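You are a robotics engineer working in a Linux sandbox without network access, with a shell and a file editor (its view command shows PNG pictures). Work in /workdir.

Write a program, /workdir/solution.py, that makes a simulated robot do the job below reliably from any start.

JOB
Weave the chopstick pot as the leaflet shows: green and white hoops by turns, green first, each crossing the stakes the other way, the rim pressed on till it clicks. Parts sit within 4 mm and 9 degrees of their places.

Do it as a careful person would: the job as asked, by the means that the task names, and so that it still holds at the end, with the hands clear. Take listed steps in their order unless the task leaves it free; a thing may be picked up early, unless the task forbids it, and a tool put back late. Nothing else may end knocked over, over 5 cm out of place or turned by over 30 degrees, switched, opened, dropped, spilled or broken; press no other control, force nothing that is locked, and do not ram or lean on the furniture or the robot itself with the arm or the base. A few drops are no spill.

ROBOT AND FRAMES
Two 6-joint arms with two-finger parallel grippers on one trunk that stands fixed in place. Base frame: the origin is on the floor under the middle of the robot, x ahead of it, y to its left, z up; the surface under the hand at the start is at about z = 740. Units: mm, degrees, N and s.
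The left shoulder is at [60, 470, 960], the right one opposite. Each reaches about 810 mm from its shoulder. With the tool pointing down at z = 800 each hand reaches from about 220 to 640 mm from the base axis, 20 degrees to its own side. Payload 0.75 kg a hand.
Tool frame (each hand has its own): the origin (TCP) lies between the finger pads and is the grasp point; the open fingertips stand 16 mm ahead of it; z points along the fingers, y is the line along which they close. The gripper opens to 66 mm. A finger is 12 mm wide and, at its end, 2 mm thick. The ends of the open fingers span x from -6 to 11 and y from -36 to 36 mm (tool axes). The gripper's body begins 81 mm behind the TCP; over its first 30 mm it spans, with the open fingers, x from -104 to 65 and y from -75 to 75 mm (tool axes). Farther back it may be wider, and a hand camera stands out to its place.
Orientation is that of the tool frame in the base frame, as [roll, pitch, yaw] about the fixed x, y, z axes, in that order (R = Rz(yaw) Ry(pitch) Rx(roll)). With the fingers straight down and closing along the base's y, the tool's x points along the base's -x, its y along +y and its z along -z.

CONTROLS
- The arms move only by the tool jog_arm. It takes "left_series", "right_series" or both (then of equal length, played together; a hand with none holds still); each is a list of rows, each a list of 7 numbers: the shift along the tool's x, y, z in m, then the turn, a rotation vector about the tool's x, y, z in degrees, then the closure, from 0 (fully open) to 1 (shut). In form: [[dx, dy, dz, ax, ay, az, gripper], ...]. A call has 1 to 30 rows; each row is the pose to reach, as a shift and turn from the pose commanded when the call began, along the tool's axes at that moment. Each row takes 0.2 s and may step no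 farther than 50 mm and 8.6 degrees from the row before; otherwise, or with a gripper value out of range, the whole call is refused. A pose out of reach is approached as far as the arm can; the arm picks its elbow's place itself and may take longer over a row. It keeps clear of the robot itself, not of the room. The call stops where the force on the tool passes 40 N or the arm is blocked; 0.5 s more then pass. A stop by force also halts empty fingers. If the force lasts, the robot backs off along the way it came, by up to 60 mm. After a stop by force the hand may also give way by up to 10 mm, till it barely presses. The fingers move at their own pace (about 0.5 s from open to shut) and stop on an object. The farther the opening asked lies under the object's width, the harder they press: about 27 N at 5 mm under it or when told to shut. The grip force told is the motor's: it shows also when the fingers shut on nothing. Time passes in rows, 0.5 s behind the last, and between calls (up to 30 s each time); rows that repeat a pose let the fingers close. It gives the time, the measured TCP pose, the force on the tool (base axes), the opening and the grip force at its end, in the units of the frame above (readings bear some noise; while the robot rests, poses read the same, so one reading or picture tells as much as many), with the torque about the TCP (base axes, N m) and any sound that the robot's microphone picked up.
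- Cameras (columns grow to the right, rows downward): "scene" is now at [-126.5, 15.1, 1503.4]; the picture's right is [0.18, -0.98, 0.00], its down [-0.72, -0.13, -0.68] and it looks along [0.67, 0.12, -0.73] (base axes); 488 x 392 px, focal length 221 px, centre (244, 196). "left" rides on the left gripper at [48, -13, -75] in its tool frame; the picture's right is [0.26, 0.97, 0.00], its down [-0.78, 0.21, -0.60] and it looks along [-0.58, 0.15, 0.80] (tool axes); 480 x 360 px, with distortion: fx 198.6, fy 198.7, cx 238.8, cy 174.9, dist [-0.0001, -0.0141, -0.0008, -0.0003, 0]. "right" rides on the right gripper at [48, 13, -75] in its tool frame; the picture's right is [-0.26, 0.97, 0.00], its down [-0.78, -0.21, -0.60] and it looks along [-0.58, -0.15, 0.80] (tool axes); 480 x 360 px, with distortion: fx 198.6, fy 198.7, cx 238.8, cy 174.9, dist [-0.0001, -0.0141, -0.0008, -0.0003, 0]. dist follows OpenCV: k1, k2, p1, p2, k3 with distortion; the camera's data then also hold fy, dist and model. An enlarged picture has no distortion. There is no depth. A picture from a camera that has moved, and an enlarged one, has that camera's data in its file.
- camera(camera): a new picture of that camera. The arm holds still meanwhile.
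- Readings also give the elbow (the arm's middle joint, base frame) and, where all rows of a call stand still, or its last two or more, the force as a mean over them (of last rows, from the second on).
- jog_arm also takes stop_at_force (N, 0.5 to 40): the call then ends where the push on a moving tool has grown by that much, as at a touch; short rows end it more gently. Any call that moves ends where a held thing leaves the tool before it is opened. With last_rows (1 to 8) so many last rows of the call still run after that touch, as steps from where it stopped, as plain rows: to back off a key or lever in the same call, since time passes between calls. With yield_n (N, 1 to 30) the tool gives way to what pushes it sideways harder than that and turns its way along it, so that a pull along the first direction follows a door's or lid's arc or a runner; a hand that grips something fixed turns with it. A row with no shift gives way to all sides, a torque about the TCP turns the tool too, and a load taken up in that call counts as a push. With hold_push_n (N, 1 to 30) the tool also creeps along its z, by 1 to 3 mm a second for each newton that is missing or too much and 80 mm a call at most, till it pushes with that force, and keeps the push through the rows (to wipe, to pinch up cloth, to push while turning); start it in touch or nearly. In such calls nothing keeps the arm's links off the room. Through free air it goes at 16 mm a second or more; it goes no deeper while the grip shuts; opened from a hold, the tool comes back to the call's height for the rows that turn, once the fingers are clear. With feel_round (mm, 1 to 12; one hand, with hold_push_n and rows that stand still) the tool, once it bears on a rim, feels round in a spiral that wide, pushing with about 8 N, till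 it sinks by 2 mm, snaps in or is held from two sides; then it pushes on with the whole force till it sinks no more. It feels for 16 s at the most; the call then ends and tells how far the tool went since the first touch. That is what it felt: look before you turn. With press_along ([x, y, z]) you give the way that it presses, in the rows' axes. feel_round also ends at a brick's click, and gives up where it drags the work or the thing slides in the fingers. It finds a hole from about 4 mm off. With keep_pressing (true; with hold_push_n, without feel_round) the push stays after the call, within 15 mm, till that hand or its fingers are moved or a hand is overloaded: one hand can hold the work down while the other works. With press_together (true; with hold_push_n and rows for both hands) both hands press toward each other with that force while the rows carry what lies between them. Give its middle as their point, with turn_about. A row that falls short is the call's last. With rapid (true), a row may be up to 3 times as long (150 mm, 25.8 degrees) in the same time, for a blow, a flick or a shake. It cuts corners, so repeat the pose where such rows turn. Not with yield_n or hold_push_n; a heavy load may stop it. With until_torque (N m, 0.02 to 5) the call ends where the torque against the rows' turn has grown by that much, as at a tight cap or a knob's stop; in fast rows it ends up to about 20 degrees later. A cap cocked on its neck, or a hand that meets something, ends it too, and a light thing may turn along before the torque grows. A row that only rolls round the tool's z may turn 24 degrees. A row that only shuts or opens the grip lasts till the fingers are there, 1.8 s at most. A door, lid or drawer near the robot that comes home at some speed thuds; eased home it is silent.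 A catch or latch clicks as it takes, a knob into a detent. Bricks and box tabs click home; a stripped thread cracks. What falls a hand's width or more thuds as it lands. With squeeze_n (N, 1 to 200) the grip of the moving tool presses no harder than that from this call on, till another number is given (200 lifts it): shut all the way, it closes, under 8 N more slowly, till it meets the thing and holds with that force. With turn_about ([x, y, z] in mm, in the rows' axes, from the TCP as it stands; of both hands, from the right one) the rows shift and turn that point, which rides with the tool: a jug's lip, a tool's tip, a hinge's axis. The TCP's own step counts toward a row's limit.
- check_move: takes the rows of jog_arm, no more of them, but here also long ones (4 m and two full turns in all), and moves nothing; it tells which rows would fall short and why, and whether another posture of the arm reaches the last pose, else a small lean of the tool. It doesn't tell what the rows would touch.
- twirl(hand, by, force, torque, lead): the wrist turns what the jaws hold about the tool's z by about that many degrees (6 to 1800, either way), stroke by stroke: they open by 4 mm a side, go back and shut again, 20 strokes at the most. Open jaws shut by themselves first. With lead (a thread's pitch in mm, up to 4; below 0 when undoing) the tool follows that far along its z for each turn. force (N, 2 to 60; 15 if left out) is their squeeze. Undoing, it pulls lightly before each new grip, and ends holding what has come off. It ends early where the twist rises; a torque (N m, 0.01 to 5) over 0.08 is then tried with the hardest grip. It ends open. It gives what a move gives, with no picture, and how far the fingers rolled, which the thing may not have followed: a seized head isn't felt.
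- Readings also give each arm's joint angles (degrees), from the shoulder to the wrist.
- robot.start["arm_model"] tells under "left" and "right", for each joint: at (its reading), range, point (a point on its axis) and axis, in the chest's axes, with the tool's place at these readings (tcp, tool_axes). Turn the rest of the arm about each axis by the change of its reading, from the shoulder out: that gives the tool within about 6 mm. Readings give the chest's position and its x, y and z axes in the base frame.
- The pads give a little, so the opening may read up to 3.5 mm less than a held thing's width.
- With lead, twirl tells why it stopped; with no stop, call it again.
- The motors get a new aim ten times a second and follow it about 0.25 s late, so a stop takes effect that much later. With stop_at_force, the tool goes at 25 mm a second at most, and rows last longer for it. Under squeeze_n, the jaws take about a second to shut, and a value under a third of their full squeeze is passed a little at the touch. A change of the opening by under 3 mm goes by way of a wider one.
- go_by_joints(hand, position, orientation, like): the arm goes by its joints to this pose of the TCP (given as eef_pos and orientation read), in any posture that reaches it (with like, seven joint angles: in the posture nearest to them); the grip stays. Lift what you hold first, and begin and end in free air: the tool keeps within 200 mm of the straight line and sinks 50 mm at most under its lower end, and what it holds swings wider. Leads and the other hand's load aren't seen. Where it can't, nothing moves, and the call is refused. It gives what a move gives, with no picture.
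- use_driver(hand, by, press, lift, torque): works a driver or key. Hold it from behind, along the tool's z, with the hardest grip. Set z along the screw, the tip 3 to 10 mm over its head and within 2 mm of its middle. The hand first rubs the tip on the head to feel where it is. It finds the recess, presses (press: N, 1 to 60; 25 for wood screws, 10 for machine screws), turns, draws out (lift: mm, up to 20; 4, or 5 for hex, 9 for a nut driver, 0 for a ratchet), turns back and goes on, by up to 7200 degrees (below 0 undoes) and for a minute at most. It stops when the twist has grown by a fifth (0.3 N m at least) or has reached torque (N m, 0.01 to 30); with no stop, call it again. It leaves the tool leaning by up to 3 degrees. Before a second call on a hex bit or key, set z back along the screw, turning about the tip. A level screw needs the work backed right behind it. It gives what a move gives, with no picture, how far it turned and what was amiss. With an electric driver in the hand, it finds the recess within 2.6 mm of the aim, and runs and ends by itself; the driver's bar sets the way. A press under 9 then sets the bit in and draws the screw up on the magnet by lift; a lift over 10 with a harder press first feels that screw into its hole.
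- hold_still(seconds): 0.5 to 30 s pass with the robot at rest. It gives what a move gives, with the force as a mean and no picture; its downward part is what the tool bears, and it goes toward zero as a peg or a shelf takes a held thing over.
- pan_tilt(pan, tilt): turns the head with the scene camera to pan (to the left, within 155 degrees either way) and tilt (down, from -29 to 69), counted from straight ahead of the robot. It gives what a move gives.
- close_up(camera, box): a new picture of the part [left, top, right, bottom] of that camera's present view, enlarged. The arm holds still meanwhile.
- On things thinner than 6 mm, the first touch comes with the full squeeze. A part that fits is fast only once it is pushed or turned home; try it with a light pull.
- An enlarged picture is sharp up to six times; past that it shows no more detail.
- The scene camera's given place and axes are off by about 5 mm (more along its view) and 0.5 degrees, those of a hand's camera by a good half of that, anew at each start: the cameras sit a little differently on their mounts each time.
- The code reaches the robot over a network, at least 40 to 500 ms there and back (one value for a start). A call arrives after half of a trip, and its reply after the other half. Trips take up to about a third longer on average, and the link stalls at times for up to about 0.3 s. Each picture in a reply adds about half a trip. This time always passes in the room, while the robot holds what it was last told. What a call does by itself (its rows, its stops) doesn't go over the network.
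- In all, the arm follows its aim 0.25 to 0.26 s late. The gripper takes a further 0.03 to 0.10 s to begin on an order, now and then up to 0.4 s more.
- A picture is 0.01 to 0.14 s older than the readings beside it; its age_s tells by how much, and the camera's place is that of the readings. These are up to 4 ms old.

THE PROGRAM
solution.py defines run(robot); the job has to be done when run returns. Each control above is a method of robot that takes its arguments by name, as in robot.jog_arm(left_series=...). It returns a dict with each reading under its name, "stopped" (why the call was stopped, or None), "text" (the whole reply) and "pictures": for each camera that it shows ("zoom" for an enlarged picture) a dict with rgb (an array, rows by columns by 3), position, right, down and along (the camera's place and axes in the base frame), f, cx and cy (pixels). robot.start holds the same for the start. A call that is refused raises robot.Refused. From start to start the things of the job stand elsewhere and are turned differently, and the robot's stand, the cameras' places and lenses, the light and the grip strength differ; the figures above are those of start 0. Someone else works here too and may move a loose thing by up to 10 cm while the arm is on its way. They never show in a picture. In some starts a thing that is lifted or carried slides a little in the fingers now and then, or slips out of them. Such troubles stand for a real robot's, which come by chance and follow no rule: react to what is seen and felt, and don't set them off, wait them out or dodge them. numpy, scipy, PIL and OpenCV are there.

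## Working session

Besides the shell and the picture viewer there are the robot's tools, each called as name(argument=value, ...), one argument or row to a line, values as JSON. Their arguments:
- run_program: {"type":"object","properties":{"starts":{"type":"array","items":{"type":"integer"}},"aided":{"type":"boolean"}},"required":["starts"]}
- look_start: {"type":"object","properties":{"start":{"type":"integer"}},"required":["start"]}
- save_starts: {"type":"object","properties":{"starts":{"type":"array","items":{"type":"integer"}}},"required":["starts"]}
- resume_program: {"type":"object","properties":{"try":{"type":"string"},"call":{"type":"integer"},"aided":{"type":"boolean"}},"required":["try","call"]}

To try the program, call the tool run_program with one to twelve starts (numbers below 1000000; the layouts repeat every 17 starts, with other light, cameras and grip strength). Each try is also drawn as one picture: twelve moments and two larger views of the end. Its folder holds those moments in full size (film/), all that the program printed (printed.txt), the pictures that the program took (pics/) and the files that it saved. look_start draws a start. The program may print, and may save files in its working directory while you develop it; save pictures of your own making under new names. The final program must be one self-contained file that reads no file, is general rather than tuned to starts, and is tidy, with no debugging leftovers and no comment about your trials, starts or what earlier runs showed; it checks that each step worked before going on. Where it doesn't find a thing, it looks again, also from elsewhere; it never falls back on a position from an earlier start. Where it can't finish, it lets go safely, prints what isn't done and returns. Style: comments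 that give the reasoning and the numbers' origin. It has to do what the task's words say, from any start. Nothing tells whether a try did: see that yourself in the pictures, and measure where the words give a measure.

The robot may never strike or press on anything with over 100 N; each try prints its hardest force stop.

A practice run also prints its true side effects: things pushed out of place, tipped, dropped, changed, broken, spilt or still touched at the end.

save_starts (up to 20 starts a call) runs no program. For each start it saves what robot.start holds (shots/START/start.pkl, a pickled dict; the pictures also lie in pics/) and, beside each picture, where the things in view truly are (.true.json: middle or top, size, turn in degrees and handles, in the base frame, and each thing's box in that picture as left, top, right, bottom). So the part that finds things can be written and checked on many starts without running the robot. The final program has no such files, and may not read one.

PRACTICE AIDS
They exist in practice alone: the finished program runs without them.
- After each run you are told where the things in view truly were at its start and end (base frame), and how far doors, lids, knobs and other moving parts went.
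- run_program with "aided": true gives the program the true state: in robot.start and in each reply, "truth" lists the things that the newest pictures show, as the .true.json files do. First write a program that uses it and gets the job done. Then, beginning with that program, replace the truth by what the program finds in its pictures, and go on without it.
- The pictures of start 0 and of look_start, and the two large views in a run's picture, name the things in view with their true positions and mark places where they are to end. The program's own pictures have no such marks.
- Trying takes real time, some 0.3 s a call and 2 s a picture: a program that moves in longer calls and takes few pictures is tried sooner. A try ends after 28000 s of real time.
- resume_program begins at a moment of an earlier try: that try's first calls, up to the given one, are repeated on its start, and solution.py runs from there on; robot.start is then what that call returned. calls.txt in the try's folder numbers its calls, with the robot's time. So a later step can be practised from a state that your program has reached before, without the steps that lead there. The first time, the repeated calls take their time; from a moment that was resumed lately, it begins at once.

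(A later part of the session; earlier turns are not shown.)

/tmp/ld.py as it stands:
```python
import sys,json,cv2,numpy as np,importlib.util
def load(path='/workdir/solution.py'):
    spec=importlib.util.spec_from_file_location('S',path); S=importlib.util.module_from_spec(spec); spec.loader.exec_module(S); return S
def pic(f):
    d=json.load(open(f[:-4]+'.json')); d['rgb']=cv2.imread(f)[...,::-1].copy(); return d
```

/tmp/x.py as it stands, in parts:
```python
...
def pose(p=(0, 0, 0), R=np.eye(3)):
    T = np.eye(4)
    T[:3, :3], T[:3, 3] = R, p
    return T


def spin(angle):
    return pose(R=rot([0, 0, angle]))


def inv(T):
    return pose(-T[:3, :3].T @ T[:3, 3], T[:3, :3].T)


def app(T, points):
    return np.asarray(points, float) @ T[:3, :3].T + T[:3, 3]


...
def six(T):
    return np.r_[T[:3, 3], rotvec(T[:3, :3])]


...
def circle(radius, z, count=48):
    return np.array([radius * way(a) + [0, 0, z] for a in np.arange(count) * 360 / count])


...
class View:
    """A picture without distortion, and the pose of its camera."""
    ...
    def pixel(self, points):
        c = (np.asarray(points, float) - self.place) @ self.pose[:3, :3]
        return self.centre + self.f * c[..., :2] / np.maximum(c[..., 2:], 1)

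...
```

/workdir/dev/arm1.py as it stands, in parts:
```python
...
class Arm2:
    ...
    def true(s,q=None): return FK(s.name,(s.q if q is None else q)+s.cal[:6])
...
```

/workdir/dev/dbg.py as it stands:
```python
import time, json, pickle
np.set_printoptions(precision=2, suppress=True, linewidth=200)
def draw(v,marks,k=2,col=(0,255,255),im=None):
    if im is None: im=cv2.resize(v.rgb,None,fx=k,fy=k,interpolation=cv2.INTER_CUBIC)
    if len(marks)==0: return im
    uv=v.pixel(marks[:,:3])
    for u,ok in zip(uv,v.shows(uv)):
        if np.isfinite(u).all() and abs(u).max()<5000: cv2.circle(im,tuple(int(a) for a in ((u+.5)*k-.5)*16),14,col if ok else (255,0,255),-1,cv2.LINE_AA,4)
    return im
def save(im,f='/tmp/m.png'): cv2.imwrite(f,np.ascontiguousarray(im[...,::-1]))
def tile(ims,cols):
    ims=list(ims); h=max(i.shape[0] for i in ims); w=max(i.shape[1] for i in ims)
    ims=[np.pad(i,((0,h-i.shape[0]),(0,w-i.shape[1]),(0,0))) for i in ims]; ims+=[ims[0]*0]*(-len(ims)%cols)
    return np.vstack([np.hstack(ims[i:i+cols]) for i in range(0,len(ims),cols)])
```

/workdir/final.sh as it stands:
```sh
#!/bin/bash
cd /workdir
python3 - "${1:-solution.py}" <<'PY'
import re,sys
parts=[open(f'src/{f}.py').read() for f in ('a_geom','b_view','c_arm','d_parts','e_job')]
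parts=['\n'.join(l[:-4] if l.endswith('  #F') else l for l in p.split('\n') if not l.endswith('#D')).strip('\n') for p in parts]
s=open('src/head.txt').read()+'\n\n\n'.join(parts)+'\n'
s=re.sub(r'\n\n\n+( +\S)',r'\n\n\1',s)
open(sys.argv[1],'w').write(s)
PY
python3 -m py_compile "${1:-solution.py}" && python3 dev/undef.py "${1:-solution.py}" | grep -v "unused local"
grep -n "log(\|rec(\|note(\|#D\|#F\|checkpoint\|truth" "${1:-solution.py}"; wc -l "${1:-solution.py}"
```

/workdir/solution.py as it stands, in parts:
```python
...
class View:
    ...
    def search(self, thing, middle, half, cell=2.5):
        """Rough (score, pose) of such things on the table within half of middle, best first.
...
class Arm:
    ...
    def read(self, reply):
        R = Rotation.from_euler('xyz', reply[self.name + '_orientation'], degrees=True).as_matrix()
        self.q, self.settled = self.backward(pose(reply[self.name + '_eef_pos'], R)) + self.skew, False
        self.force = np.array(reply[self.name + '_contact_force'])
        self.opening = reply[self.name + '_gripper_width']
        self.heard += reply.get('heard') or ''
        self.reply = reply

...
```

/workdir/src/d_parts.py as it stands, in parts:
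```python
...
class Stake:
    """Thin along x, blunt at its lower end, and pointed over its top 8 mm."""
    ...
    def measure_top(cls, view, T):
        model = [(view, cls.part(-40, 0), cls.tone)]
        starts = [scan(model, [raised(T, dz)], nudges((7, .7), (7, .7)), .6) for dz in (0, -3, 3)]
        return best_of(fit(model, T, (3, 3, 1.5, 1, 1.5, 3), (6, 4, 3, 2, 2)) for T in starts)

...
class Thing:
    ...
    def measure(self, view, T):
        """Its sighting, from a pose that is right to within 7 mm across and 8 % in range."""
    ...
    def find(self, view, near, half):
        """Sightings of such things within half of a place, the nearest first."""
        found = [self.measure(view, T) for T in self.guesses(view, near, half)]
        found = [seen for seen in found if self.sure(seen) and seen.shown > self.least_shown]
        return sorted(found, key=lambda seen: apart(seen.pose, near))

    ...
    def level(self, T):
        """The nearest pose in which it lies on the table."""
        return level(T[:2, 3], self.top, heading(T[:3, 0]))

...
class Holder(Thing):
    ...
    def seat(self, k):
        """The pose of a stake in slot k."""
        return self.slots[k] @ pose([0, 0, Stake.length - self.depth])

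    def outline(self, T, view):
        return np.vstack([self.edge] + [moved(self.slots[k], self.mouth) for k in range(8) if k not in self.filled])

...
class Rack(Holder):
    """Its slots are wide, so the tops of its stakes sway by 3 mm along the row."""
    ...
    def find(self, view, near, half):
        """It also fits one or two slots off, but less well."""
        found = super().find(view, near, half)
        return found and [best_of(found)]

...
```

View /tmp/m2.png

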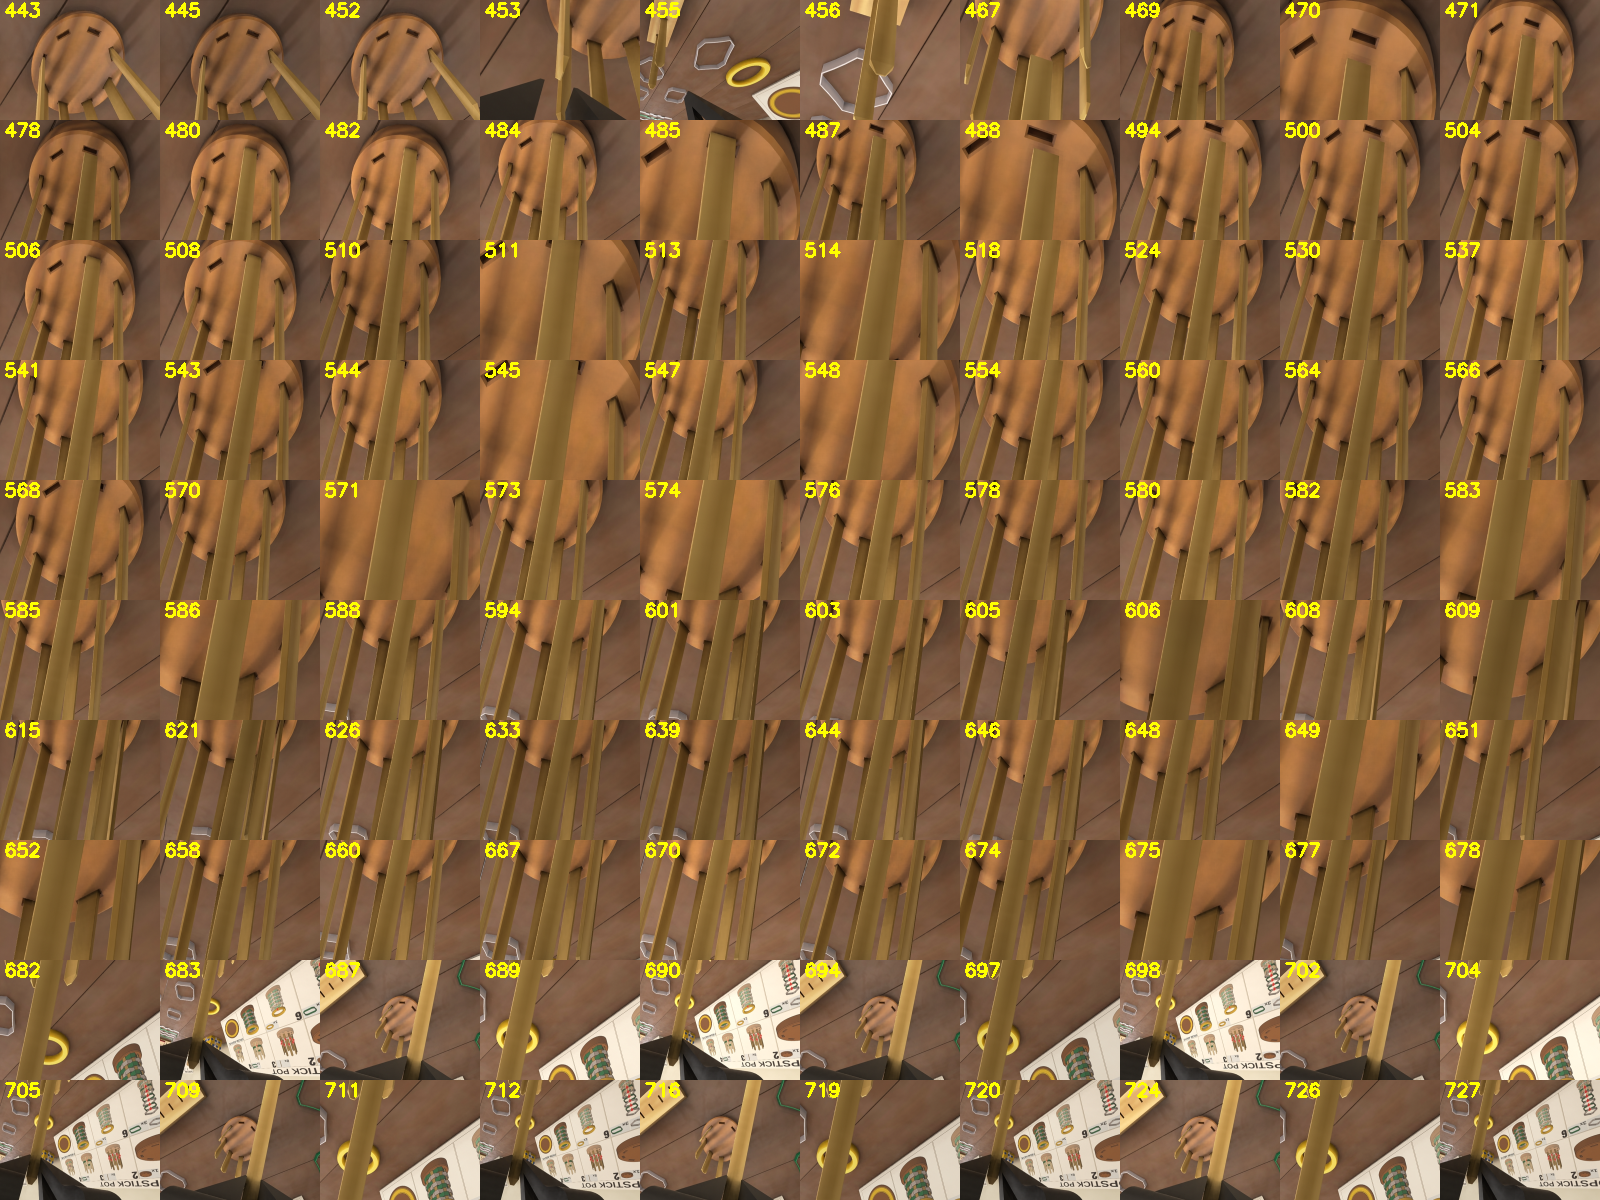

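```bash
cd /workdir && ls runs | awk -F_ '{a[$1]=a[$1]" "substr($2,6)} END{for(k in a) print k":"a[k]}' | sort; cat dev/layouts.py | head -30; cat dev/plan_test.py; grep -n "#D" src/e_job.py | cut -c1-220 | sed -n 1,60p
```

```text
002: 1
003: 0
004: 0
005: 0
006: 3
007: 3 8
008: 14 3 8
009: 3
010: 3
011: 3
012: 11 13 15 4 5 9
013: 5 8
014: 8
015: 3 5
016: 3 5
017: 3 5
018: 3
019: 3 5
020: 14 3 5 8
021: 1 10 11 12 13 16 2 4 5 6 8 9
022: 0 11 14 15 16 3 5 7 8 9
023: 0
024: 0 11 14 16 18 19 21 23 27 29 30 9
025: 27
026: 15 27 3 5 7 8
027: 31 32 33 34 35 36 37 38 39 40 41 42
028: 43 44 45 46 47 48 49 50 51 52 53 54
import json,glob,numpy as np,cv2
def things(s):
    th=[]
    for f in sorted(glob.glob(f'/workdir/shots/{s}/pics/*.true.json')):
        for t in json.load(open(f))['things']:
            if not any(u['name']==t['name'] and np.linalg.norm(np.subtract(u['centre'],t['centre']))<5 for u in th): th.append(t)
    return th
if __name__=='__main__':
    ims=[]
    for s in range(17):
        th=things(s); L=np.array([60,470]); R=np.array([60,-470])
        im=np.full((270,480,3),255,np.uint8); k=.33
        P=lambda c:(int(270-c[1]*k),int(265-c[0]*k))
        for sh in (L,R):
            for r in (500,600): cv2.circle(im,P(sh),int(r*k),(200,200,200),1)
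        d=lambda c:(int(np.linalg.norm(c[:2]-L)),int(np.linalg.norm(c[:2]-R)))
        st=[np.array(t['centre']) for t in th if 'stake' in t['name']]
        print(s,[ (t['name'][:12],t['centre'][:2],d(np.array(t['centre']))) for t in th if 'stake' not in t['name'] and 'hoop' not in t['name']],'stakes',len(st),min(d(c)[0] for c in st) if st else 0,max(d(c)[0] for c in st) if st else 0,'hoops',sorted(d(np.array(t['centre'])) for t in th if 'hoop' in t['name']))
        for t in th:
            c=t['centre']
            if 'stake' in t['name']: cv2.circle(im,P(c),2,(0,120,200),-1)
            elif 'hoop' in t['name']: cv2.circle(im,P(c),int(42*k),(0,160,0),1)
            elif 'foot' in t['name']: cv2.circle(im,P(c),int(50*k),(0,80,160),-1)
            else: cv2.circle(im,P(c),int(46*k),(0,200,230),2)
        cv2.putText(im,str(s),(5,20),0,.6,(0,0,0)); cv2.rectangle(im,(0,0),(479,269),(0,0,0)); ims.append(im)
    ims+=[ims[0]*0]*3
    cv2.imwrite('/tmp/m.png',np.vstack([np.hstack(ims[i:i+4]) for i in range(0,20,4)]))
exec(open('/workdir/dev/show.py').read().split("if __name__")[0])
import pickle
sys.path.insert(0,'/workdir/dev'); from layouts import things
RIMS=pickle.load(open('/workdir/dev/rims.pkl','rb')); RIMS[11]=np.array([645,-50.])
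class Fake: pass
def setup(s,seed=0):
    rng=np.random.default_rng(seed+s*100); r=Fake(); r.start=pickle.load(open(f'/workdir/shots/{s}/start.pkl','rb'))
    J=Job(r); th=things(s); st=np.array([t['centre'] for t in th if 'stake' in t['name']])
    f=[t for t in th if 'foot' in t['name']][0]; J.pot.pose=level(f['centre'],766,f['yaw']+rng.uniform(0,45))
    J.rack.pose=level(st.mean(0),770,heading(st[-1]-st[0]))
    hs=sorted([t for t in th if 'hoop' in t['name']],key=lambda t:-t['centre'][1])
    for i,t in enumerate(hs):
        h=(Green if i<4 else White)(); h.pose=level(t['centre'],h.top,rng.uniform(0,90)); J.rings.append(h)
    h=Rim(); h.pose=level(RIMS[s],h.top); J.rings.append(h)
    mid=np.mean([t['centre'][:2] for t in hs[4:]],0)
    while 1:
        p=mid+rng.uniform([-20,-200],[200,100])
        if all(t.room(p)>62 for t in J.things) and norm(p-J.right.shoulder[:2])<600: break
    h=White(); h.pose=level(p,h.top,rng.uniform(0,90)); J.rings.append(h)
    if seed:
        for t in J.things: t.pose[:2,3]+=rng.normal(0,4,2)
    J.chart(); return J,rng
def simulate(s,seed=0,shove=None):
    t0=time.time(); J,rng=setup(s,seed); out=[]; L=J.left
    if shove:
        t=[t for t in J.things if t.name==shove][0]
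        while 1:
            p=t.pose[:2,3]+85*way(rng.uniform(0,360))[:2]
            if all(o.room(p)>t.radius+5 for o in J.things if o is not t): break
        t.pose[:2,3]=p; out.append('shoved to %.0f %.0f'%tuple(p))
    def take_ring(ring,arm,G,hold,ferrying=False):
        J.rings.remove(ring); lean='%d/%d'%(round(180-tilt(hold)),round(180-tilt(G)))
        if ferrying:
            c,T=J.best_place(arm,ring,hold); ring.pose=T; J.rings.append(ring); out.append(f'{ring.name[0]}{arm.name[0].upper()}{lean}>{L.distance(T):.0f}')
        else:
            n=len(J.pot.rings); c=min(J.strain(arm,J.pot.pose@level((0,0),143,t)@inv(hold),10,J.solids(J.pot),lift=25) for t in range(45*n,45*n+360,max(ring.period,30)))
            J.pot.rings.append(ring); out.append(f'[{ring.name[0]}{lean}]' if c<40 else f'[{ring.name[0]}{lean}:{c:.0f}]')
    def drag(thing,arm,goal,T,opening):
        out.append(f'drag-{thing.name[0]}{arm.name[0].upper()}{norm(goal-thing.pose[:2,3]):.0f}/{180-tilt(T):.0f}>{norm(goal-L.shoulder[:2]):.0f}'); thing.pose[:2,3]=goal
    J.take_ring=take_ring; J.drag=drag
    try:
        for i in range(12):
            if L.distance(J.pot.pose)>NEAR_ENOUGH: J.fetch_foot()
        out.append('pot%.0f'%L.distance(J.pot.pose))
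        while J.rack.filled:
            k,G,o=J.best_stake(); c,j,turn=J.best_slot(inv(G),o); J.rack.filled.remove(k); J.pot.filled.add(j)
            out.append(f'{j}'+('w' if o>10 else '')+(f'/{180-tilt(G):.0f}' if tilt(G)<179 else ''))
        for i in range(30):
            if len(J.pot.rings)==9: break
            J.take_next_ring()
    except Trouble as e: out.append('FAIL '+str(e))
    print(s,' '.join(out).replace('0/0',''),'%.0fs'%(time.time()-t0),flush=True)
if __name__=='__main__':
    for s in (eval(sys.argv[1]) if len(sys.argv)>1 else range(17)): simulate(s,int(sys.argv[2]) if len(sys.argv)>2 else 0,sys.argv[3] if len(sys.argv)>3 else None)
120:        old = thing.pose  #D
123:        log('    see', arm.name, thing.name, six(thing.pose), 'moved', old is not None and six(inv(old) @ seen.pose), round(seen.share, 2), arm.errors[:6])  #D
129:        rec('see', view, T=seen.pose, T0=thing.pose, thing=copy.deepcopy(thing), share=seen.share)  #D
133:            rec('refind', view, T=seen and seen.pose, T0=thing.pose, thing=copy.deepcopy(thing))  #D
154:        log('    held', arm.held.name, six(inv(arm.hold) @ seen.pose), round(seen.share, 2), arm.opening)  #D
164:        rec('over', view, spot=spot, arm=arm.name)  #D
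196:        log('studied', arm.name, arm.errors, np.sqrt(np.diag(arm.doubt)))  #D
213:                log('  pair', a, b - a)  #D
214:        log('waists', np.linalg.solve(known, told), len(lefts), len(rights))  #D
234:            rec('seek', view, T=found[0].pose if found else None, T0=thing.pose, thing=copy.deepcopy(thing))  #D
400:        log('drag', thing.name, arm.name, thing.pose[:2, 3], goal, 'lean', 180 - tilt(T))  #D
407:        log('  touch', six(inv(thing.pose @ G) @ start), arm.force)  #D
410:        log('  dragged', six(inv(pose(shift) @ thing.pose @ G) @ arm.tool), arm.force)  #D
459:        log('take stake', k, 'lean', 180 - tilt(G), opening, arm.joints(self.attempt))  #D
475:        log('  at', six(G @ hold))  #D
484:        log('  lifted', arm.opening)  #D
498:            log('     poised', aside, above)  #D
511:        log('plant', k, turn)  #D
538:                log('   sunk', end(), 'aimed', aimed, 'drift', self.drift, arm.force)  #D
543:                log('   in', end(), arm.force)  #D
551:                log('   blocked', end(), 'landed', landed)  #D
559:            log('   pressed', force, end(), arm.force)  #D
593:        log('  options', [round(option[0], 0) for option in options])  #D
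598:        log('take', ring.name, arm.name, ferrying, 'lean', 180 - tilt(G), arm.joints(ring.pose @ G))  #D
608:            log('  at', six(inv(arm.tool) @ T))  #D
633:        log('lay down', six(place))  #D
639:        log('  down', six(inv(T) @ arm.tool), arm.force)  #D
663:        def offset():  #D
664:            return six(inv(goal(0, turn) @ arm.hold) @ arm.tool @ arm.hold)  #D
670:        log('weave', n, ring.name, turn, arm.joints(goal(0, turn)), 'side', arm.hold[:3, 3])  #D
683:            log('   poised', offset())  #D
686:                log('   down', offset(), arm.force)  #D
690:                log('   seen', offset(), gaps().min(), gaps().max())  #D
701:        log('   deep', offset(), arm.force)  #D
735:        log('tamp', gap, arm.joints(pot.pose @ G))  #D
743:            log('  tamped', six(inv(pot.pose @ G) @ arm.tool), arm.force)  #D
765:            log('  press', force, ahead, six(inv(hand(ahead)) @ arm.tool), arm.force, arm.heard[-20:])  #D
771:        for turn in (0, 60):  #D
772:            arm.travel(arm.vantage(pot.pose @ pose([0, 0, 70]), 260, turn, lean=-35))  #D
773:            rec('woven', arm.look(pot.around(20)), thing=copy.deepcopy(pot))  #D
779:        rec('rim', view, T=seen.pose, kind='Rim', share=seen.share); log('  rim', six(inv(upright(top)) @ seen.pose), seen.share)  #D
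792:        log('lift rim', arm.joints(top @ G), inv(G)[:3, 3])  #D
798:        log('  at', six(inv(arm.tool) @ T))  #D
840:    job = make(robot)  #D
845:            checkpoint(job)  #D
848:            log('TROUBLE', trouble)  #D
```

```bash
cd /workdir && ./build.sh >/dev/null 2>&1; cp solution.py /tmp/dev_now.py; ./final.sh >/dev/null; cat build.sh; sed -n 1,25p dev/show.py; for f in runs/02[1-7]_start*/log.txt; do python3 - "$f" <<'PY'
import sys,re
L=open(sys.argv[1]).read().split('\n'); cur=None; out=[]
for l in L:
    if 'take stake' in l:
        m=re.search(r'take stake (\d) lean (\S+) (\d+)',l); cur=[m[1],round(float(m[2])),int(m[3]),0]; out.append(cur)
    elif 'blocked' in l and cur: cur[3]+=1
print(sys.argv[1][5:-8],' '.join(f"{'E' if o>10 else ''}{l or ''}:{n}" for k,l,o,n in out))
PY
done
```

```text
#!/bin/bash
# dev build; extra python lines as arguments
cd /workdir
( cat src/a_geom.py src/b_view.py src/c_arm.py src/d_parts.py dev/dbg.py dev/rec.py; grep -v '#F$' src/e_job.py; cat dev/tail.py; for l in "$@"; do echo "$l"; done ) > solution.py
python3 -m py_compile solution.py
import sys,glob
def log(*a): pass
def rec(*a,**k): pass
def note(*a): pass
for f in ('a_geom','b_view','c_arm','d_parts','e_job'): exec(open(f'/workdir/src/{f}.py').read())
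exec(open('/workdir/dev/dbg.py').read())
def load(run):
    out=[]; f=open((glob.glob(f'/workdir/runs/{run}/rec.pk')+glob.glob(f'/workdir/runs/{run}*/rec.pk'))[0],'rb')
    try:
        while 1: out.append(pickle.load(f))
    except (EOFError,pickle.UnpicklingError): return out
def mk(d):
    R=d['pose'][:3,:3]; rgb=d['rgb'] if 'rgb' in d else cv2.imdecode(d['png'],-1)
    v=View(dict(rgb=rgb,f=d['f'],cx=d['centre'][0]+.5,cy=d['centre'][1]+.5,position=d['pose'][:3,3],right=R[:,0],down=R[:,1],along=R[:,2]))
    v.hidden=cv2.imdecode(d['hidden'],-1) if 'png' in d else np.unpackbits(d['hidden'])[:v.hidden.size].reshape(v.hidden.shape).copy(); v.q=d.get('q'); v.tool=d.get('tool'); return v
def thing_of(d):
    K=globals()[d['kind']]; t=K()
    if 'state' in d:
        t.pose=d['state']['pose']
        if d['state']['filled'] is not None: t.filled=d['state']['filled']
        if K is Pot: t.rings=[globals()[r]() for r in d['state']['rings']]
    return t
def label(im,t): cv2.putText(im,str(t),(4,16),0,.5,(255,255,0),1,cv2.LINE_AA); return im
def pic(d,k=1,marks=True):
    v=mk(d); im=cv2.resize(v.rgb,None,fx=k,fy=k,interpolation=cv2.INTER_CUBIC); T=d.get('T')
021_start1 :0 :0 :0 :1 :0 :0 :0 :0
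021_start10 :0 :0 :0 :0 :0 :0 :0 :0
021_start11 :0 :0 :0 :0 :0 9:0 9:0
021_start12 :0 :0 :0 :1 :1 :0 :1 E24:0
021_start13 :0 :0 :0 :0 :0 :0 :0 :0
021_start16 :0 :0 :1 :0 :0 :0 :0
021_start2 :1 :0 :1 :0 :0 :0 :0 :0
021_start4 :0 :3 :0 :1 :0 :0 :1 :0
021_start5 :1 :0 :0 :0 :1 :0 9:0 18:0
021_start6 :0 :0 :0 :0 :0 :0 :0 :0
021_start8 :0
021_start9 :0 :0 :0 :0 :0 9:0 E24:0 :0 E24:0
022_start0 
022_start11 
022_start14 
022_start15 :0 :1 :0 :0 :0 :1 :1 :0
022_start16 
022_start3 :0 :0 :0 :0 :0 :0 :0 :0
022_start5 :1 :1 :0 :0 :0 :0 9:1 18:0
022_start7 :0 :0 :0 :0 :0 :0 :0 :0
022_start8 :0 :0 :0 :0 :0 :0 :0 :0
022_start9 
024_start0 :0 :3 :0 :0 :0 :0 :0 :0
024_start11 :0 :0 :0 :0 :0 9:0 E24:1 E24:1
024_start14 :0 :0 :0 :1 :0 :0 :1 :0
024_start16 :0 :0 :0 :0 :0 :1 :1 :0
024_start18 :0 :1 :0 :0 :1 :0 :0 :0
024_start19 :0 :0 :0 :0 :1 :1 :1 :0
024_start21 :0 :0 :0 :1 :0 :0 :0 :0
024_start23 :0 :0 :0 :0 :0 :0 :0 :0
024_start27 :4 :0 :0 :0 :0 :0 :0 :0
024_start29 :0 :0 :1 :0 :0 :0 :0 E24:2
024_start30 :0 :0 :1 :0 :0 :0 :0 :0
024_start9 :0 :0 :0 :1 :0 9:1 E24:1 E24:0
025_start27 
026_start15 :0 :0 :0 :1 :2 :0 :0 :0
026_start27 :0 :2 :0 :0 :1 :0 :0 :0
026_start3 :0 :2 :1 :0 :0 :0 :0 :0
026_start5 :0 :0 :1 :0 :0 :0 9:0 18:0
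026_start7 :0 :0 :0 :0 :0 :0 :0 :0
026_start8 :0 :0 :0 :0 :0 :0 :0 :0
027_start31 :1 :0 :1 :0 :0 :0 :0 :0
027_start32 :0 :0 :0 :0 :0 :0 :0 :0
027_start33 :0 :0 :0 :0 :1 :0 :0 :0
027_start34 :0 :0 :0 :0 :0 :1 :0 :0
027_start35 :1 :2 :0 :0 :1 :1 :0 :1
027_start36 :0 :0 :0 :0 :1 :1 :0 :2
027_start37 :0 :0 :2 :1 :1 :1 :1 :0
027_start38 :0 :0 :0 :0 :0 :1 :0 :0
027_start39 :0 :0 :0 :0 :0 :0 9:0 18:5
027_start40 :1 :1 :0 :0 :0 :0 :0 :0
027_start41 :0 :1 :2 :0 :0 :0 :0 :0
027_start42 :1 :1 :0 :0 :1 :0 :0 :0
```

```bash
cd /workdir && cat > /tmp/t45.py <<'PY'
exec(open('/tmp/ld.py').read())
S=load(); np.set_printoptions(precision=1,suppress=True)
P=lambda n,r='028_start45':S.View(pic(f'runs/{r}/pics/{n:03d}_zoom.png'))
rack=S.Rack({6,7}); near=S.level((367,16),770,-78)
v=P(324); f=rack.find(v,near,125)[0]; print('seek',S.six(f.pose),f.share,f.shown)
T=f.pose
if (T@rack.slots[7])[1,3]>(T@rack.slots[0])[1,3]: T=T@S.spin(180)
ims=[]
def draw(v,marks,k=2):
    im=cv2.resize(v.rgb[...,::-1].copy(),None,fx=k,fy=k)
    for m,c in marks:
        for p in v.pixel(m): cv2.circle(im,tuple(int(x) for x in (p+.5)*k),1,c,-1)
    return im
ims.append(draw(v,[(S.app(T,rack.outline(T,v)[:,:3]),(255,0,0))]))
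v=P(326); s=rack.measure(v,T); print('see',S.six(s.pose),s.share,s.shown,np.sqrt(np.diag(s.doubt)))
ims.append(draw(v,[(S.app(s.pose,rack.outline(T,v)[:,:3]),(255,0,0))]+[(S.app(s.pose@rack.seat(k),S.Stake.shape.outline(s.pose@rack.seat(k),v)[:,:3]),(0,0,255)) for k in (6,7)]))
v=P(327); top=s.pose@rack.seat(6); t=S.Stake.measure_top(v,top); print('top',S.six(S.inv(top)@t.pose),t.share)
ims.append(draw(v,[(S.app(X,S.Stake.shape.outline(X,v)[:,:3]),c) for X,c in ((top,(0,0,255)),(t.pose,(0,255,0)))]))
v=P(315); ims.append(draw(v,[]))
cv2.imwrite('/tmp/m.png',np.vstack([np.hstack(ims[:2]),np.hstack(ims[2:])]))
PY
python3 /tmp/t45.py
```

```text
seek [353.8  19.7 770.4   0.1   0.9 100.3] 0.9117647058823529 0.9153846153846154
see [364.6  21.1 769.1  -1.7   0.  -79. ] 1.0 0.20384615384615384 [1.9 0.8 6.  1.7 4.4 0.5]
top [ 0.2 -1.5  1.3  0.2  1.6 -0.5] 0.7613636363636364
```

View /tmp/m.png

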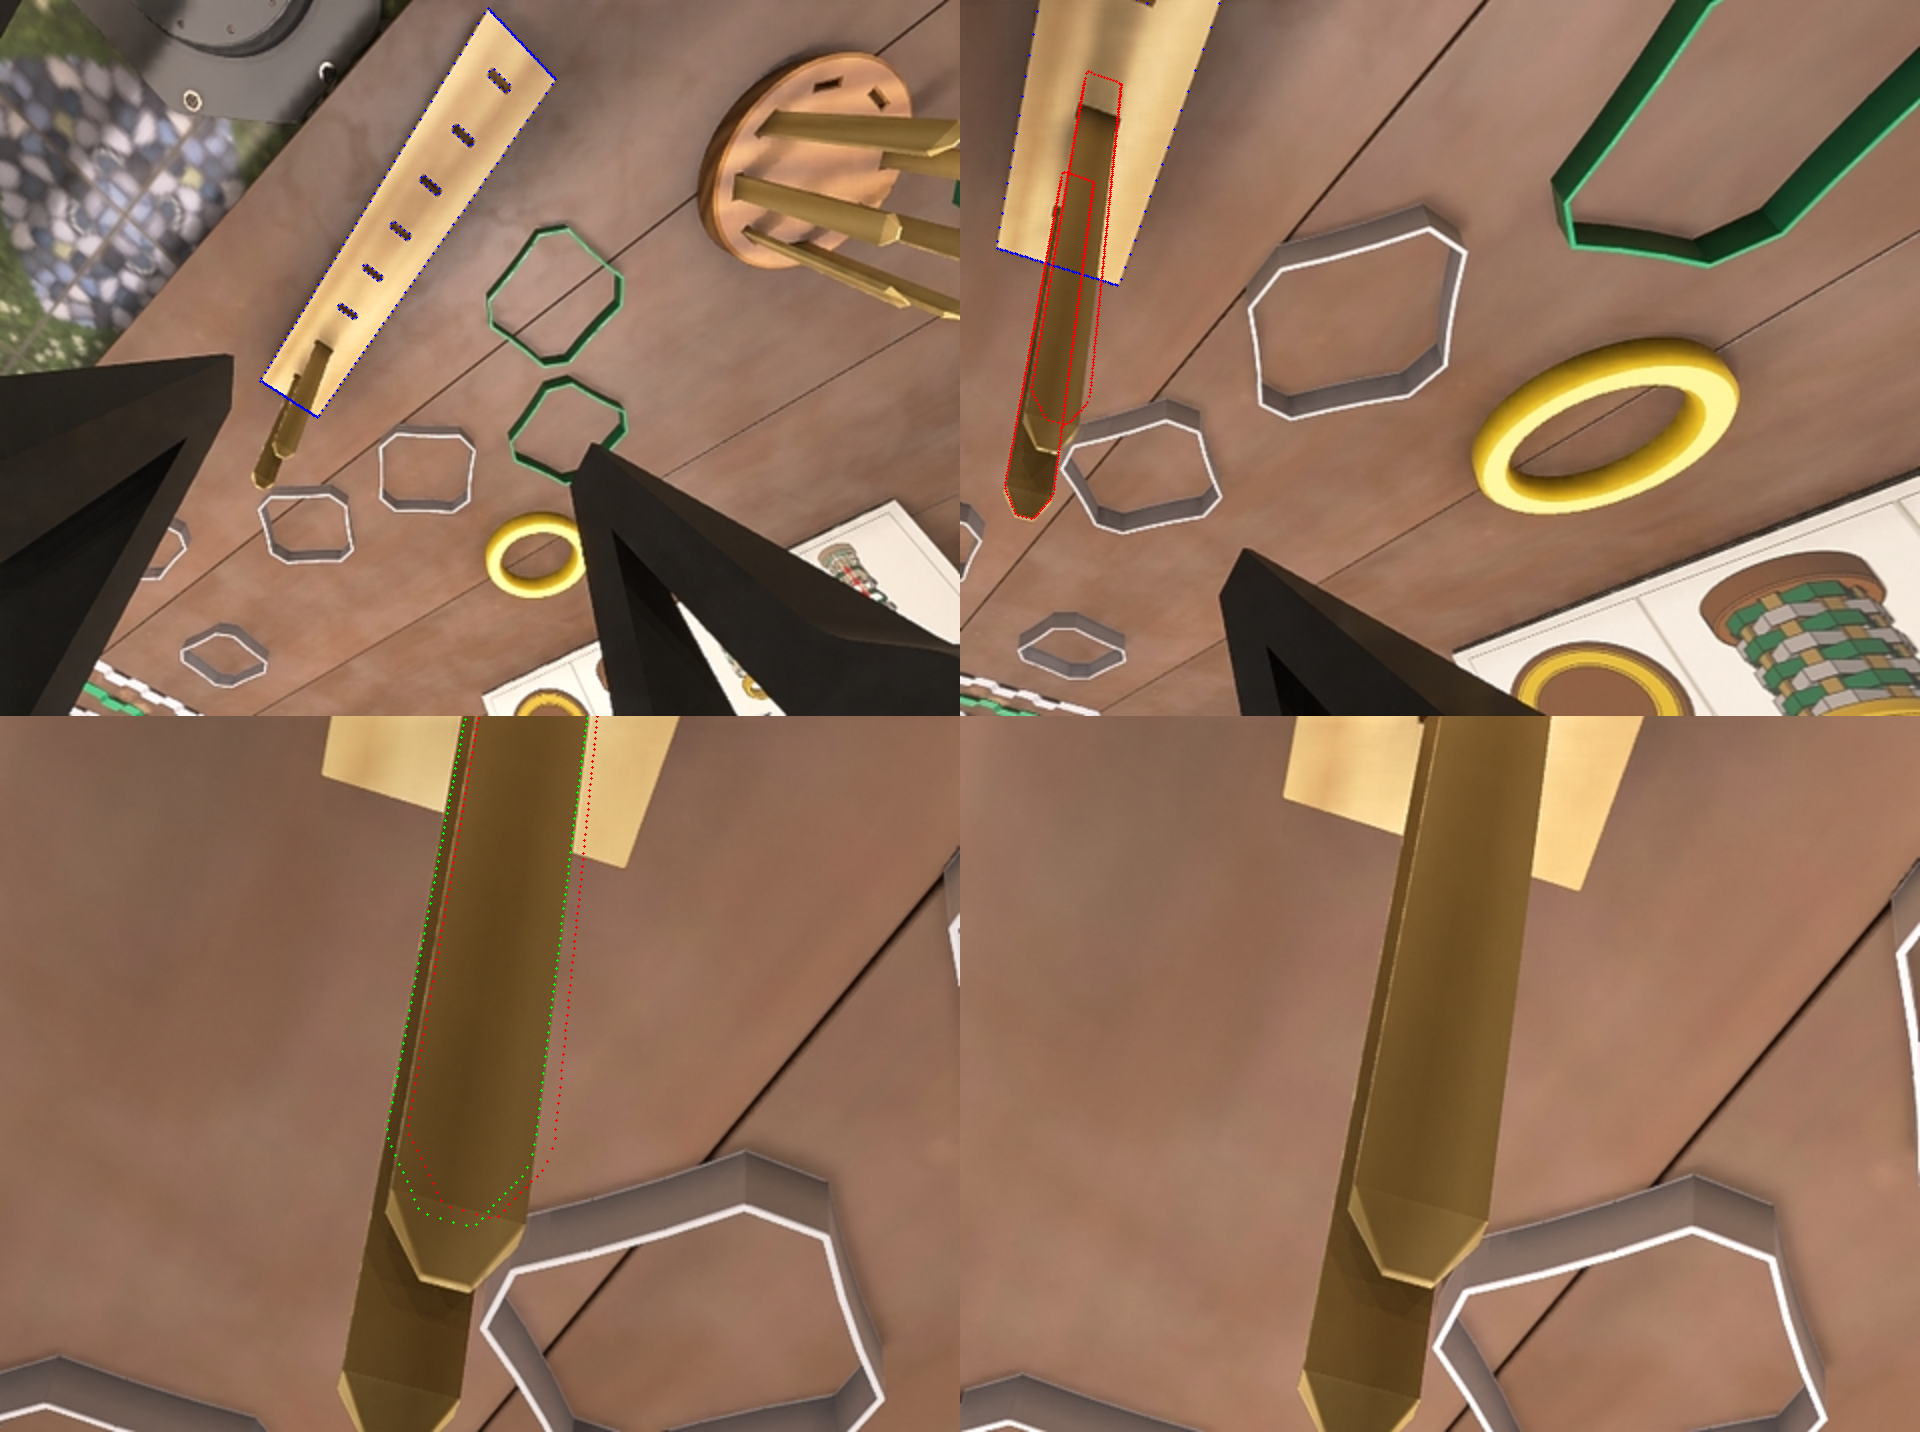

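```bash
cd /workdir && python3 - <<'PY'
import json,glob,collections
c=collections.Counter()
for f in glob.glob('shots/*/pics/*.true.json'):
    d=json.load(open(f))
    for t in d['things']: c[t['name']]+=1
print(c, d.keys())
PY
grep -h "see left rack" runs/027_start3[1-9]/log.txt | cut -c1-150 | sed -n 1,12p; python3 - <<'PY'
import cv2
im=cv2.imread('/workdir/runs/028_start43/pics/278_zoom.png'); im2=cv2.imread('/workdir/runs/028_start45/pics/274_zoom.png');im3=cv2.imread('/workdir/runs/028_start43/pics/279_zoom.png')
cv2.imwrite('/tmp/m.png',cv2.hconcat([im,im2,im3]))
PY
```

```text
Counter({'bamboo stake': 408, 'strap hoop': 357, 'wooden pot foot': 51}) dict_keys(['time_s', 'things'])
  37   108     see left rack [286.48  86.27 774.74   0.63  -1.72  90.56] moved False 1.0 [-2.23  0.36 -0.23  5.7  -2.85  0.23]
  45   139     see left rack [284.62  81.75 774.49   0.3   -0.21  90.5 ] moved [-5.06  1.03  6.64 -0.09 -0.15 -0.01] 0.91 [-2.28  0.6  -0.32  5.65 -2.
  59   177     see left rack [285.22  81.63 770.59   0.14  -0.5   90.45] moved [ 0.73 -0.33 -1.31 -0.14 -0.59  0.03] 1.0 [-2.27  0.42 -0.41  5.6  -2.8
  97   250     see left rack [284.86  79.25 770.57   0.48  -0.47  90.26] moved [-1.91 -0.13 -0.06  0.2  -0.25 -0.05] 1.0 [-2.29  0.43 -0.41  5.54 -2.8
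 127   314     see left rack [284.85  80.31 770.24   0.35  -0.46  90.03] moved [ 1.55 -0.12 -0.47 -0.08  0.03 -0.16] 1.0 [-2.31  0.43 -0.43  5.5  -2.8
 170   393     see left rack [284.62  78.93 770.09   0.13  -0.37  90.03] moved [-1.2   0.22 -0.02 -0.08  0.19 -0.  ] 1.0 [-2.32  0.45 -0.43  5.5  -2.9
 195   444     see left rack [283.93  82.02 770.01  -0.07  -0.37  90.09] moved [ 3.18  0.66 -0.19 -0.14  0.13  0.09] 1.0 [-2.32  0.46 -0.48  5.49 -2.8
 225   505     see left rack [283.5   81.8  769.98  -0.09  -0.35  90.07] moved [ 0.02  0.4  -0.09 -0.01 -0.    0.  ] 1.0 [-2.33  0.47 -0.5   5.47 -2.8
 254   560     see left rack [283.09  83.68 769.98  -0.04  -0.24  90.14] moved [ 1.73  0.61  0.03  0.13  0.07 -0.02] 1.0 [-2.32  0.48 -0.52  5.51 -2.8
 288   631     see left rack [282.64  87.72 770.01   0.01  -0.12  90.19] moved [ 3.89  0.58  0.18  0.15  0.08 -0.05] 1.0 [-2.31  0.52 -0.54  5.56 -2.8
  36    96     see left rack [226.78 162.9  770.42  -0.31   0.18  91.55] moved False 1.0 [ 0.74  0.17  0.09 -2.63 -0.49 -1.98]
  48   131     see left rack [224.13 161.95 771.62   0.15  -0.19  91.38] moved [-1.38  2.21  2.29 -0.08 -0.16 -0.15] 0.93 [ 0.73  0.18  0.19 -2.65 -0.
```

View /tmp/m.png

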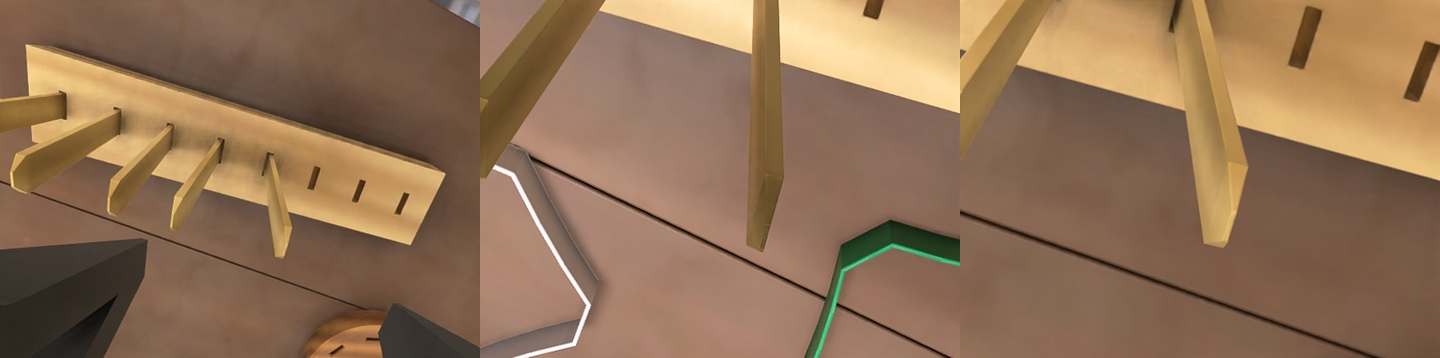

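```bash
cd /workdir && for r in 027_start39 024_start27 027_start37; do echo == $r; grep -n "take stake\|held stake\|blocked\|plant\|sunk" runs/$r/log.txt | cut -c1-150 | awk '/take stake/{buf="";n=0} {buf=buf"\n"$0} /blocked/{n++} /blocked/&&n>=2{keep[NR]=1; print buf; buf=""}' | tail -32; done
```

```text
== 027_start39

263: 299   606 take stake 0 lean 18.0 10 [-55.73  59.73  36.09  13.88  74.83 -57.01]
273: 310   631 plant 3 180
275: 316   644     held stake [-0.19  0.13 -0.04  1.03 -0.39  1.29] 0.79 1.3
281: 321   650    sunk [-2.55  0.47 -3.83] aimed [-0.78  0.33] drift [ 0.74 -0.31] [-3.6  0.8  6. ]
283: 324   653     held stake [ 0.02  0.01  0.   -4.37 -1.56  0.01] 0.08 2.3
284: 327   656     held stake [-0.2   0.11  0.01  0.14 -0.24 -0.98] 0.82 1.1
300: 341   683    sunk [-2.51  0.8  -3.96] aimed [-0.61  0.89] drift [ 0.74 -0.31] [-5.9  1.9  4.7]
302: 344   685     held stake [ 0.56  0.9  -0.06  0.34  3.35 -1.72] 0.83 1.5
303: 344   685    blocked [-1.48  1.06 -4.48] landed [-1.03  2.54]
304: 347   688     held stake [-0.58 -0.38 -0.05  6.5  -1.74  0.17] 0.42 1.1
318: 358   707    sunk [-1.87 -0.42 -4.21] aimed [-0.28 -0.59] drift [0.16 0.67] [-12.5   3.5   4.5]
320: 361   710     held stake [ 0.26  0.47 -0.01 -0.03  0.96  0.15] 0.94 1.9
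321: 361   710    blocked [ 6.25 -4.21 -4.59] landed [ 6.46 -2.54]

322: 364   712     held stake [-0.88 -0.54 -0.1  10.15 -1.87  0.05] 0.39 1.3
336: 376   735    sunk [-3.96  1.37 -3.87] aimed [-2.19  1.16] drift [ 1.66 -0.64] [-5.6  2.   5.5]
338: 379   738     held stake [ 0.04  0.29  0.03  1.05  0.49 -0.91] 0.93 2.1
339: 379   738    blocked [ 6.94 -3.87 -5.46] landed [ 7.06 -1.92]

340: 382   741     held stake [-0.87 -0.6  -0.12 10.47 -1.94  0.04] 0.25 1.3
347: 388   751    sunk [-6.18  2.2  -6.18] aimed [-3.3   2.28] drift [ 3.16 -1.86] [-7.3  2.4  4.3]
349: 391   754     held stake [-0.19 -0.25 -0.02  0.6  -0.7   0.79] 0.9 1.6
350: 391   754    blocked [ 5.62 -3.36 -6.05] landed [ 5.77 -1.14]

351: 394   757     held stake [-0.17 -0.1   0.    1.47  1.49 -0.06] 0.08 1.4
361: 402   770    sunk [-6.43  1.7  -5.97] aimed [-5.2   2.32] drift [ 4.66 -2.64] [-7.1  1.2  1.8]
363: 405   773     held stake [ 0.15  0.02 -0.02  1.4   0.23  0.8 ] 0.8 1.7
364: 405   773    blocked [ 3.78  0.15 -6.35] landed [4.03 2.39]
== 024_start27

38:  53   137 take stake 7 lean 0.0 10 [-36.46  23.72  95.37  -1.58  61.35 -20.89]
45:  61   153 plant 7 0
47:  67   165     held stake [-0.62  1.3  -0.05 -0.34  0.17  0.13] 0.91 1.5
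60:  78   184    sunk [ 0.84 -0.24  3.03] aimed [-0.35  0.55] drift [ 0.67 -0.44] [-11.    9.1   6.9]
61:  80   184     held stake [-0.42  1.35 -0.08  0.3  -0.22  1.02] 0.91 1.5
62:  80   184    blocked [2.04 1.55 3.08] landed [1.94 0.99]
63:  83   188     held stake [-0.49  1.73 -0.08 -1.32 -0.53  0.24] 0.95 1.5
72:  91   202    sunk [ 1.23 -1.39  2.04] aimed [-1.67  0.48] drift [1.48 0.  ] [-15.9   9.8   3.6]
73:  93   202     held stake [ 0.13 -0.39 -0.    0.45  0.65  0.08] 0.95 1.5
74:  93   202    blocked [ 0.44 -0.06  2.16] landed [ 0.34 -0.39]

75:  96   206     held stake [-0.14  0.39 -0.02 -0.11 -0.35 -0.03] 0.94 1.5
84: 104   220    sunk [ 0.16 -1.36  3.  ] aimed [-2.    0.07] drift [ 1.75 -0.43] [-5.6  4.4  9.4]
85: 106   220     held stake [-0.04  0.18 -0.02 -0.1   0.18  0.16] 0.94 1.5
86: 106   220    blocked [-0.24 -1.32  2.98] landed [-0.36 -1.82]

87: 109   224     held stake [-0.   -0.09  0.02 -0.43 -0.28 -0.58] 0.96 1.5
92: 113   230    sunk [ 0.74 -0.5   2.02] aimed [-1.58  0.8 ] drift [ 1.69 -1.16] [-4.6  2.9 10.3]
93: 115   230     held stake [ 0.22 -0.59 -0.01  0.67  0.34  0.32] 0.92 1.5
94: 115   230    blocked [0.93 0.68 2.04] landed [0.85 0.35]
== 027_start37

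106: 116   260 take stake 5 lean 0.0 10 [-51.79  25.16  93.19   2.29  61.26 -26.91]
113: 124   278 plant 6 180
115: 129   287     held stake [-0.33  0.19  0.01  1.13  0.31 -0.22] 0.93 1.2
122: 135   296    sunk [ 3.25 -1.93  5.06] aimed [0.1  0.59] drift [ 0.67 -0.43] [-11.8   7.7   9.6]
123: 137   296     held stake [-0.03 -0.73  0.04  0.59 -0.41 -0.19] 0.95 1.2
124: 137   296    blocked [ 2.38 -1.09  5.18] landed [ 3.34 -0.65]
125: 140   300     held stake [ 0.44  0.26  0.1  -0.87  0.65 -2.58] 0.5 1.2
130: 144   306    sunk [ 0.6  -1.16  4.88] aimed [-1.55  0.35] drift [ 1.96 -0.84] [-7.1  5.4 11. ]
131: 146   306     held stake [ 0.23 -0.23  0.05 -0.78  0.12 -0.5 ] 0.96 1.2
132: 146   306    blocked [ 2.93 -1.15  4.96] landed [ 3.96 -0.76]
```

```bash
cd /workdir && cat dev/rim_bench.py; cat dev/rec.py | head -40; cat dev/tail.py; du -sh runs
```

```text
exec(open('/workdir/dev/show.py').read().split("if __name__")[0])
arm=Arm.__new__(Arm); arm.shoulder=np.array([60,470,960.])
ims=[]
for run in sys.argv[1:]:
    R=load(run); first=[i for i,d in enumerate(R) if d['tag']=='hoop'][-1]
    i0=max(i for i in range(first) if R[i]['tag']=='see' and R[i]['kind']=='Pot')
    sees=[d for d in R[first:] if d['tag']=='see' and d['kind']=='Pot' and len(d['state']['rings'])==8]
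    d0=sees[0]; P=d0['T0']; err=arm.backward(d0['tool'])-d0['q']
    out=[]
    for d in sees:
        v=mk(d); mount=inv(d['tool'])@d['pose']; old=v.pose; v.pose=arm.forward(d['q']+err)@mount
        pot=thing_of(d); pot.pose=P
        model=pot.model(v,P)
        T=scan(model,[P],nudges((5,.7),(5,.7)),.7)
        s=best_of([fit(pot.model(v,X),X,(3,3,.05,.02,.02,.03),(8,6,4,3,2,2)) for X in (T,P)])
        free=v.pose@inv(old)@d['T']
        tips=lambda X:app(inv(P)@X,[0,0,129])[:2]
        out.append('%d:%s|%s %.2f/%.2f'%(d['call'],tips(s.pose).round(1),tips(free).round(1),s.share,d['share']))
        if d is sees[-1]:
            im=cv2.resize(v.rgb,None,fx=1,fy=1)
            for vv,mo,_ in pot.model(v,s.pose): draw(vv,moved(s.pose,mo(s.pose,vv)),1,im=im)
            ims.append(label(im,run+' %d'%d['call']))
    print(run,*out[:7],'...',out[-1],sep='  ')
save(tile(ims[:16],4))
import os, traceback
REC=[]; TRUTH=[None]; CALLS=[0]; NOW=[0.]; STOP_AFTER=None; RESUME=None
_LOG=open('log.txt','w')
def log(*a):
    print('%4d %5.0f'%(CALLS[0],NOW[0]),*[round(float(x),2) if isinstance(x,(float,np.floating)) else x for x in a],file=_LOG,flush=True)
_RECF=open('rec.pk','wb')
def rec(tag,v=None,**k):
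    d=dict(tag=tag,call=CALLS[0],**k)
    if v is not None and TRUTH[0] is not None: d['truth']=TRUTH[0]
    if 'thing' in d: d['kind']=type(d['thing']).__name__; t=d.pop('thing'); d['state']=dict(pose=t.pose,filled=getattr(t,'filled',None),rings=[type(r).__name__ for r in getattr(t,'rings',[])])
    if v is not None: d.update(png=cv2.imencode('.png',v.rgb)[1],f=v.f,centre=v.centre,pose=v.pose,q=v.q,tool=v.tool,hidden=cv2.imencode('.png',v.hidden)[1])
    pickle.dump(d,_RECF); _RECF.flush()
def note(arm):
    r=arm.reply; extra={k:v for k,v in r.items() if 'sound' in k or 'hear' in k}
    lines=[l for l in r['text'].split('\n') if not l.startswith(('left_','right_','time_s','chest','head pan','left joints','right joints'))]
    if r['stopped'] or lines or extra: log('  !!',arm.name,r['stopped'],lines,extra)
class Counted:
    def __init__(s,robot): s._r=robot; s.start=robot.start; s.Refused=robot.Refused
    def __getattr__(s,n):
        f=getattr(s._r,n)
        def g(**k):
            r=f(**k); CALLS[0]+=1; TRUTH[0]=r.get('truth',TRUTH[0]); NOW[0]=r.get('time_s',NOW[0]); return r
        return g
def _pack(x,seen):
    if type(x).__name__=='Counted': return ('robot',)
    if type(x).__name__ in ('Job','Arm','Pot','Rack','Green','White','Rim','Stake'):
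        if id(x) in seen: return ('ref',id(x))
        seen.add(id(x)); return ('obj',id(x),type(x).__name__,{k:_pack(v,seen) for k,v in x.__dict__.items() if k!='reply'})
    if type(x) in (list,tuple): return ('seq',type(x).__name__,[_pack(v,seen) for v in x])
    return ('val',x)
def _unpack(p,robot,objs):
    if p[0]=='robot': return robot
    if p[0]=='ref': return objs[p[1]]
    if p[0]=='obj':
        o=objs[p[1]]=object.__new__(globals()[p[2]])
        for k,v in p[3].items(): setattr(o,k,_unpack(v,robot,objs))
        return o
    if p[0]=='seq': return {'list':list,'tuple':tuple}[p[1]](_unpack(v,robot,objs) for v in p[2])
    return p[1]
class Enough(Exception): pass
_run=run
def run(robot):
    try: _run(robot)
    except Enough: pass
    except Exception: log(traceback.format_exc()); print(traceback.format_exc()[-600:])
    print('calls',CALLS[0],'time',NOW[0])
6.7G	runs
```

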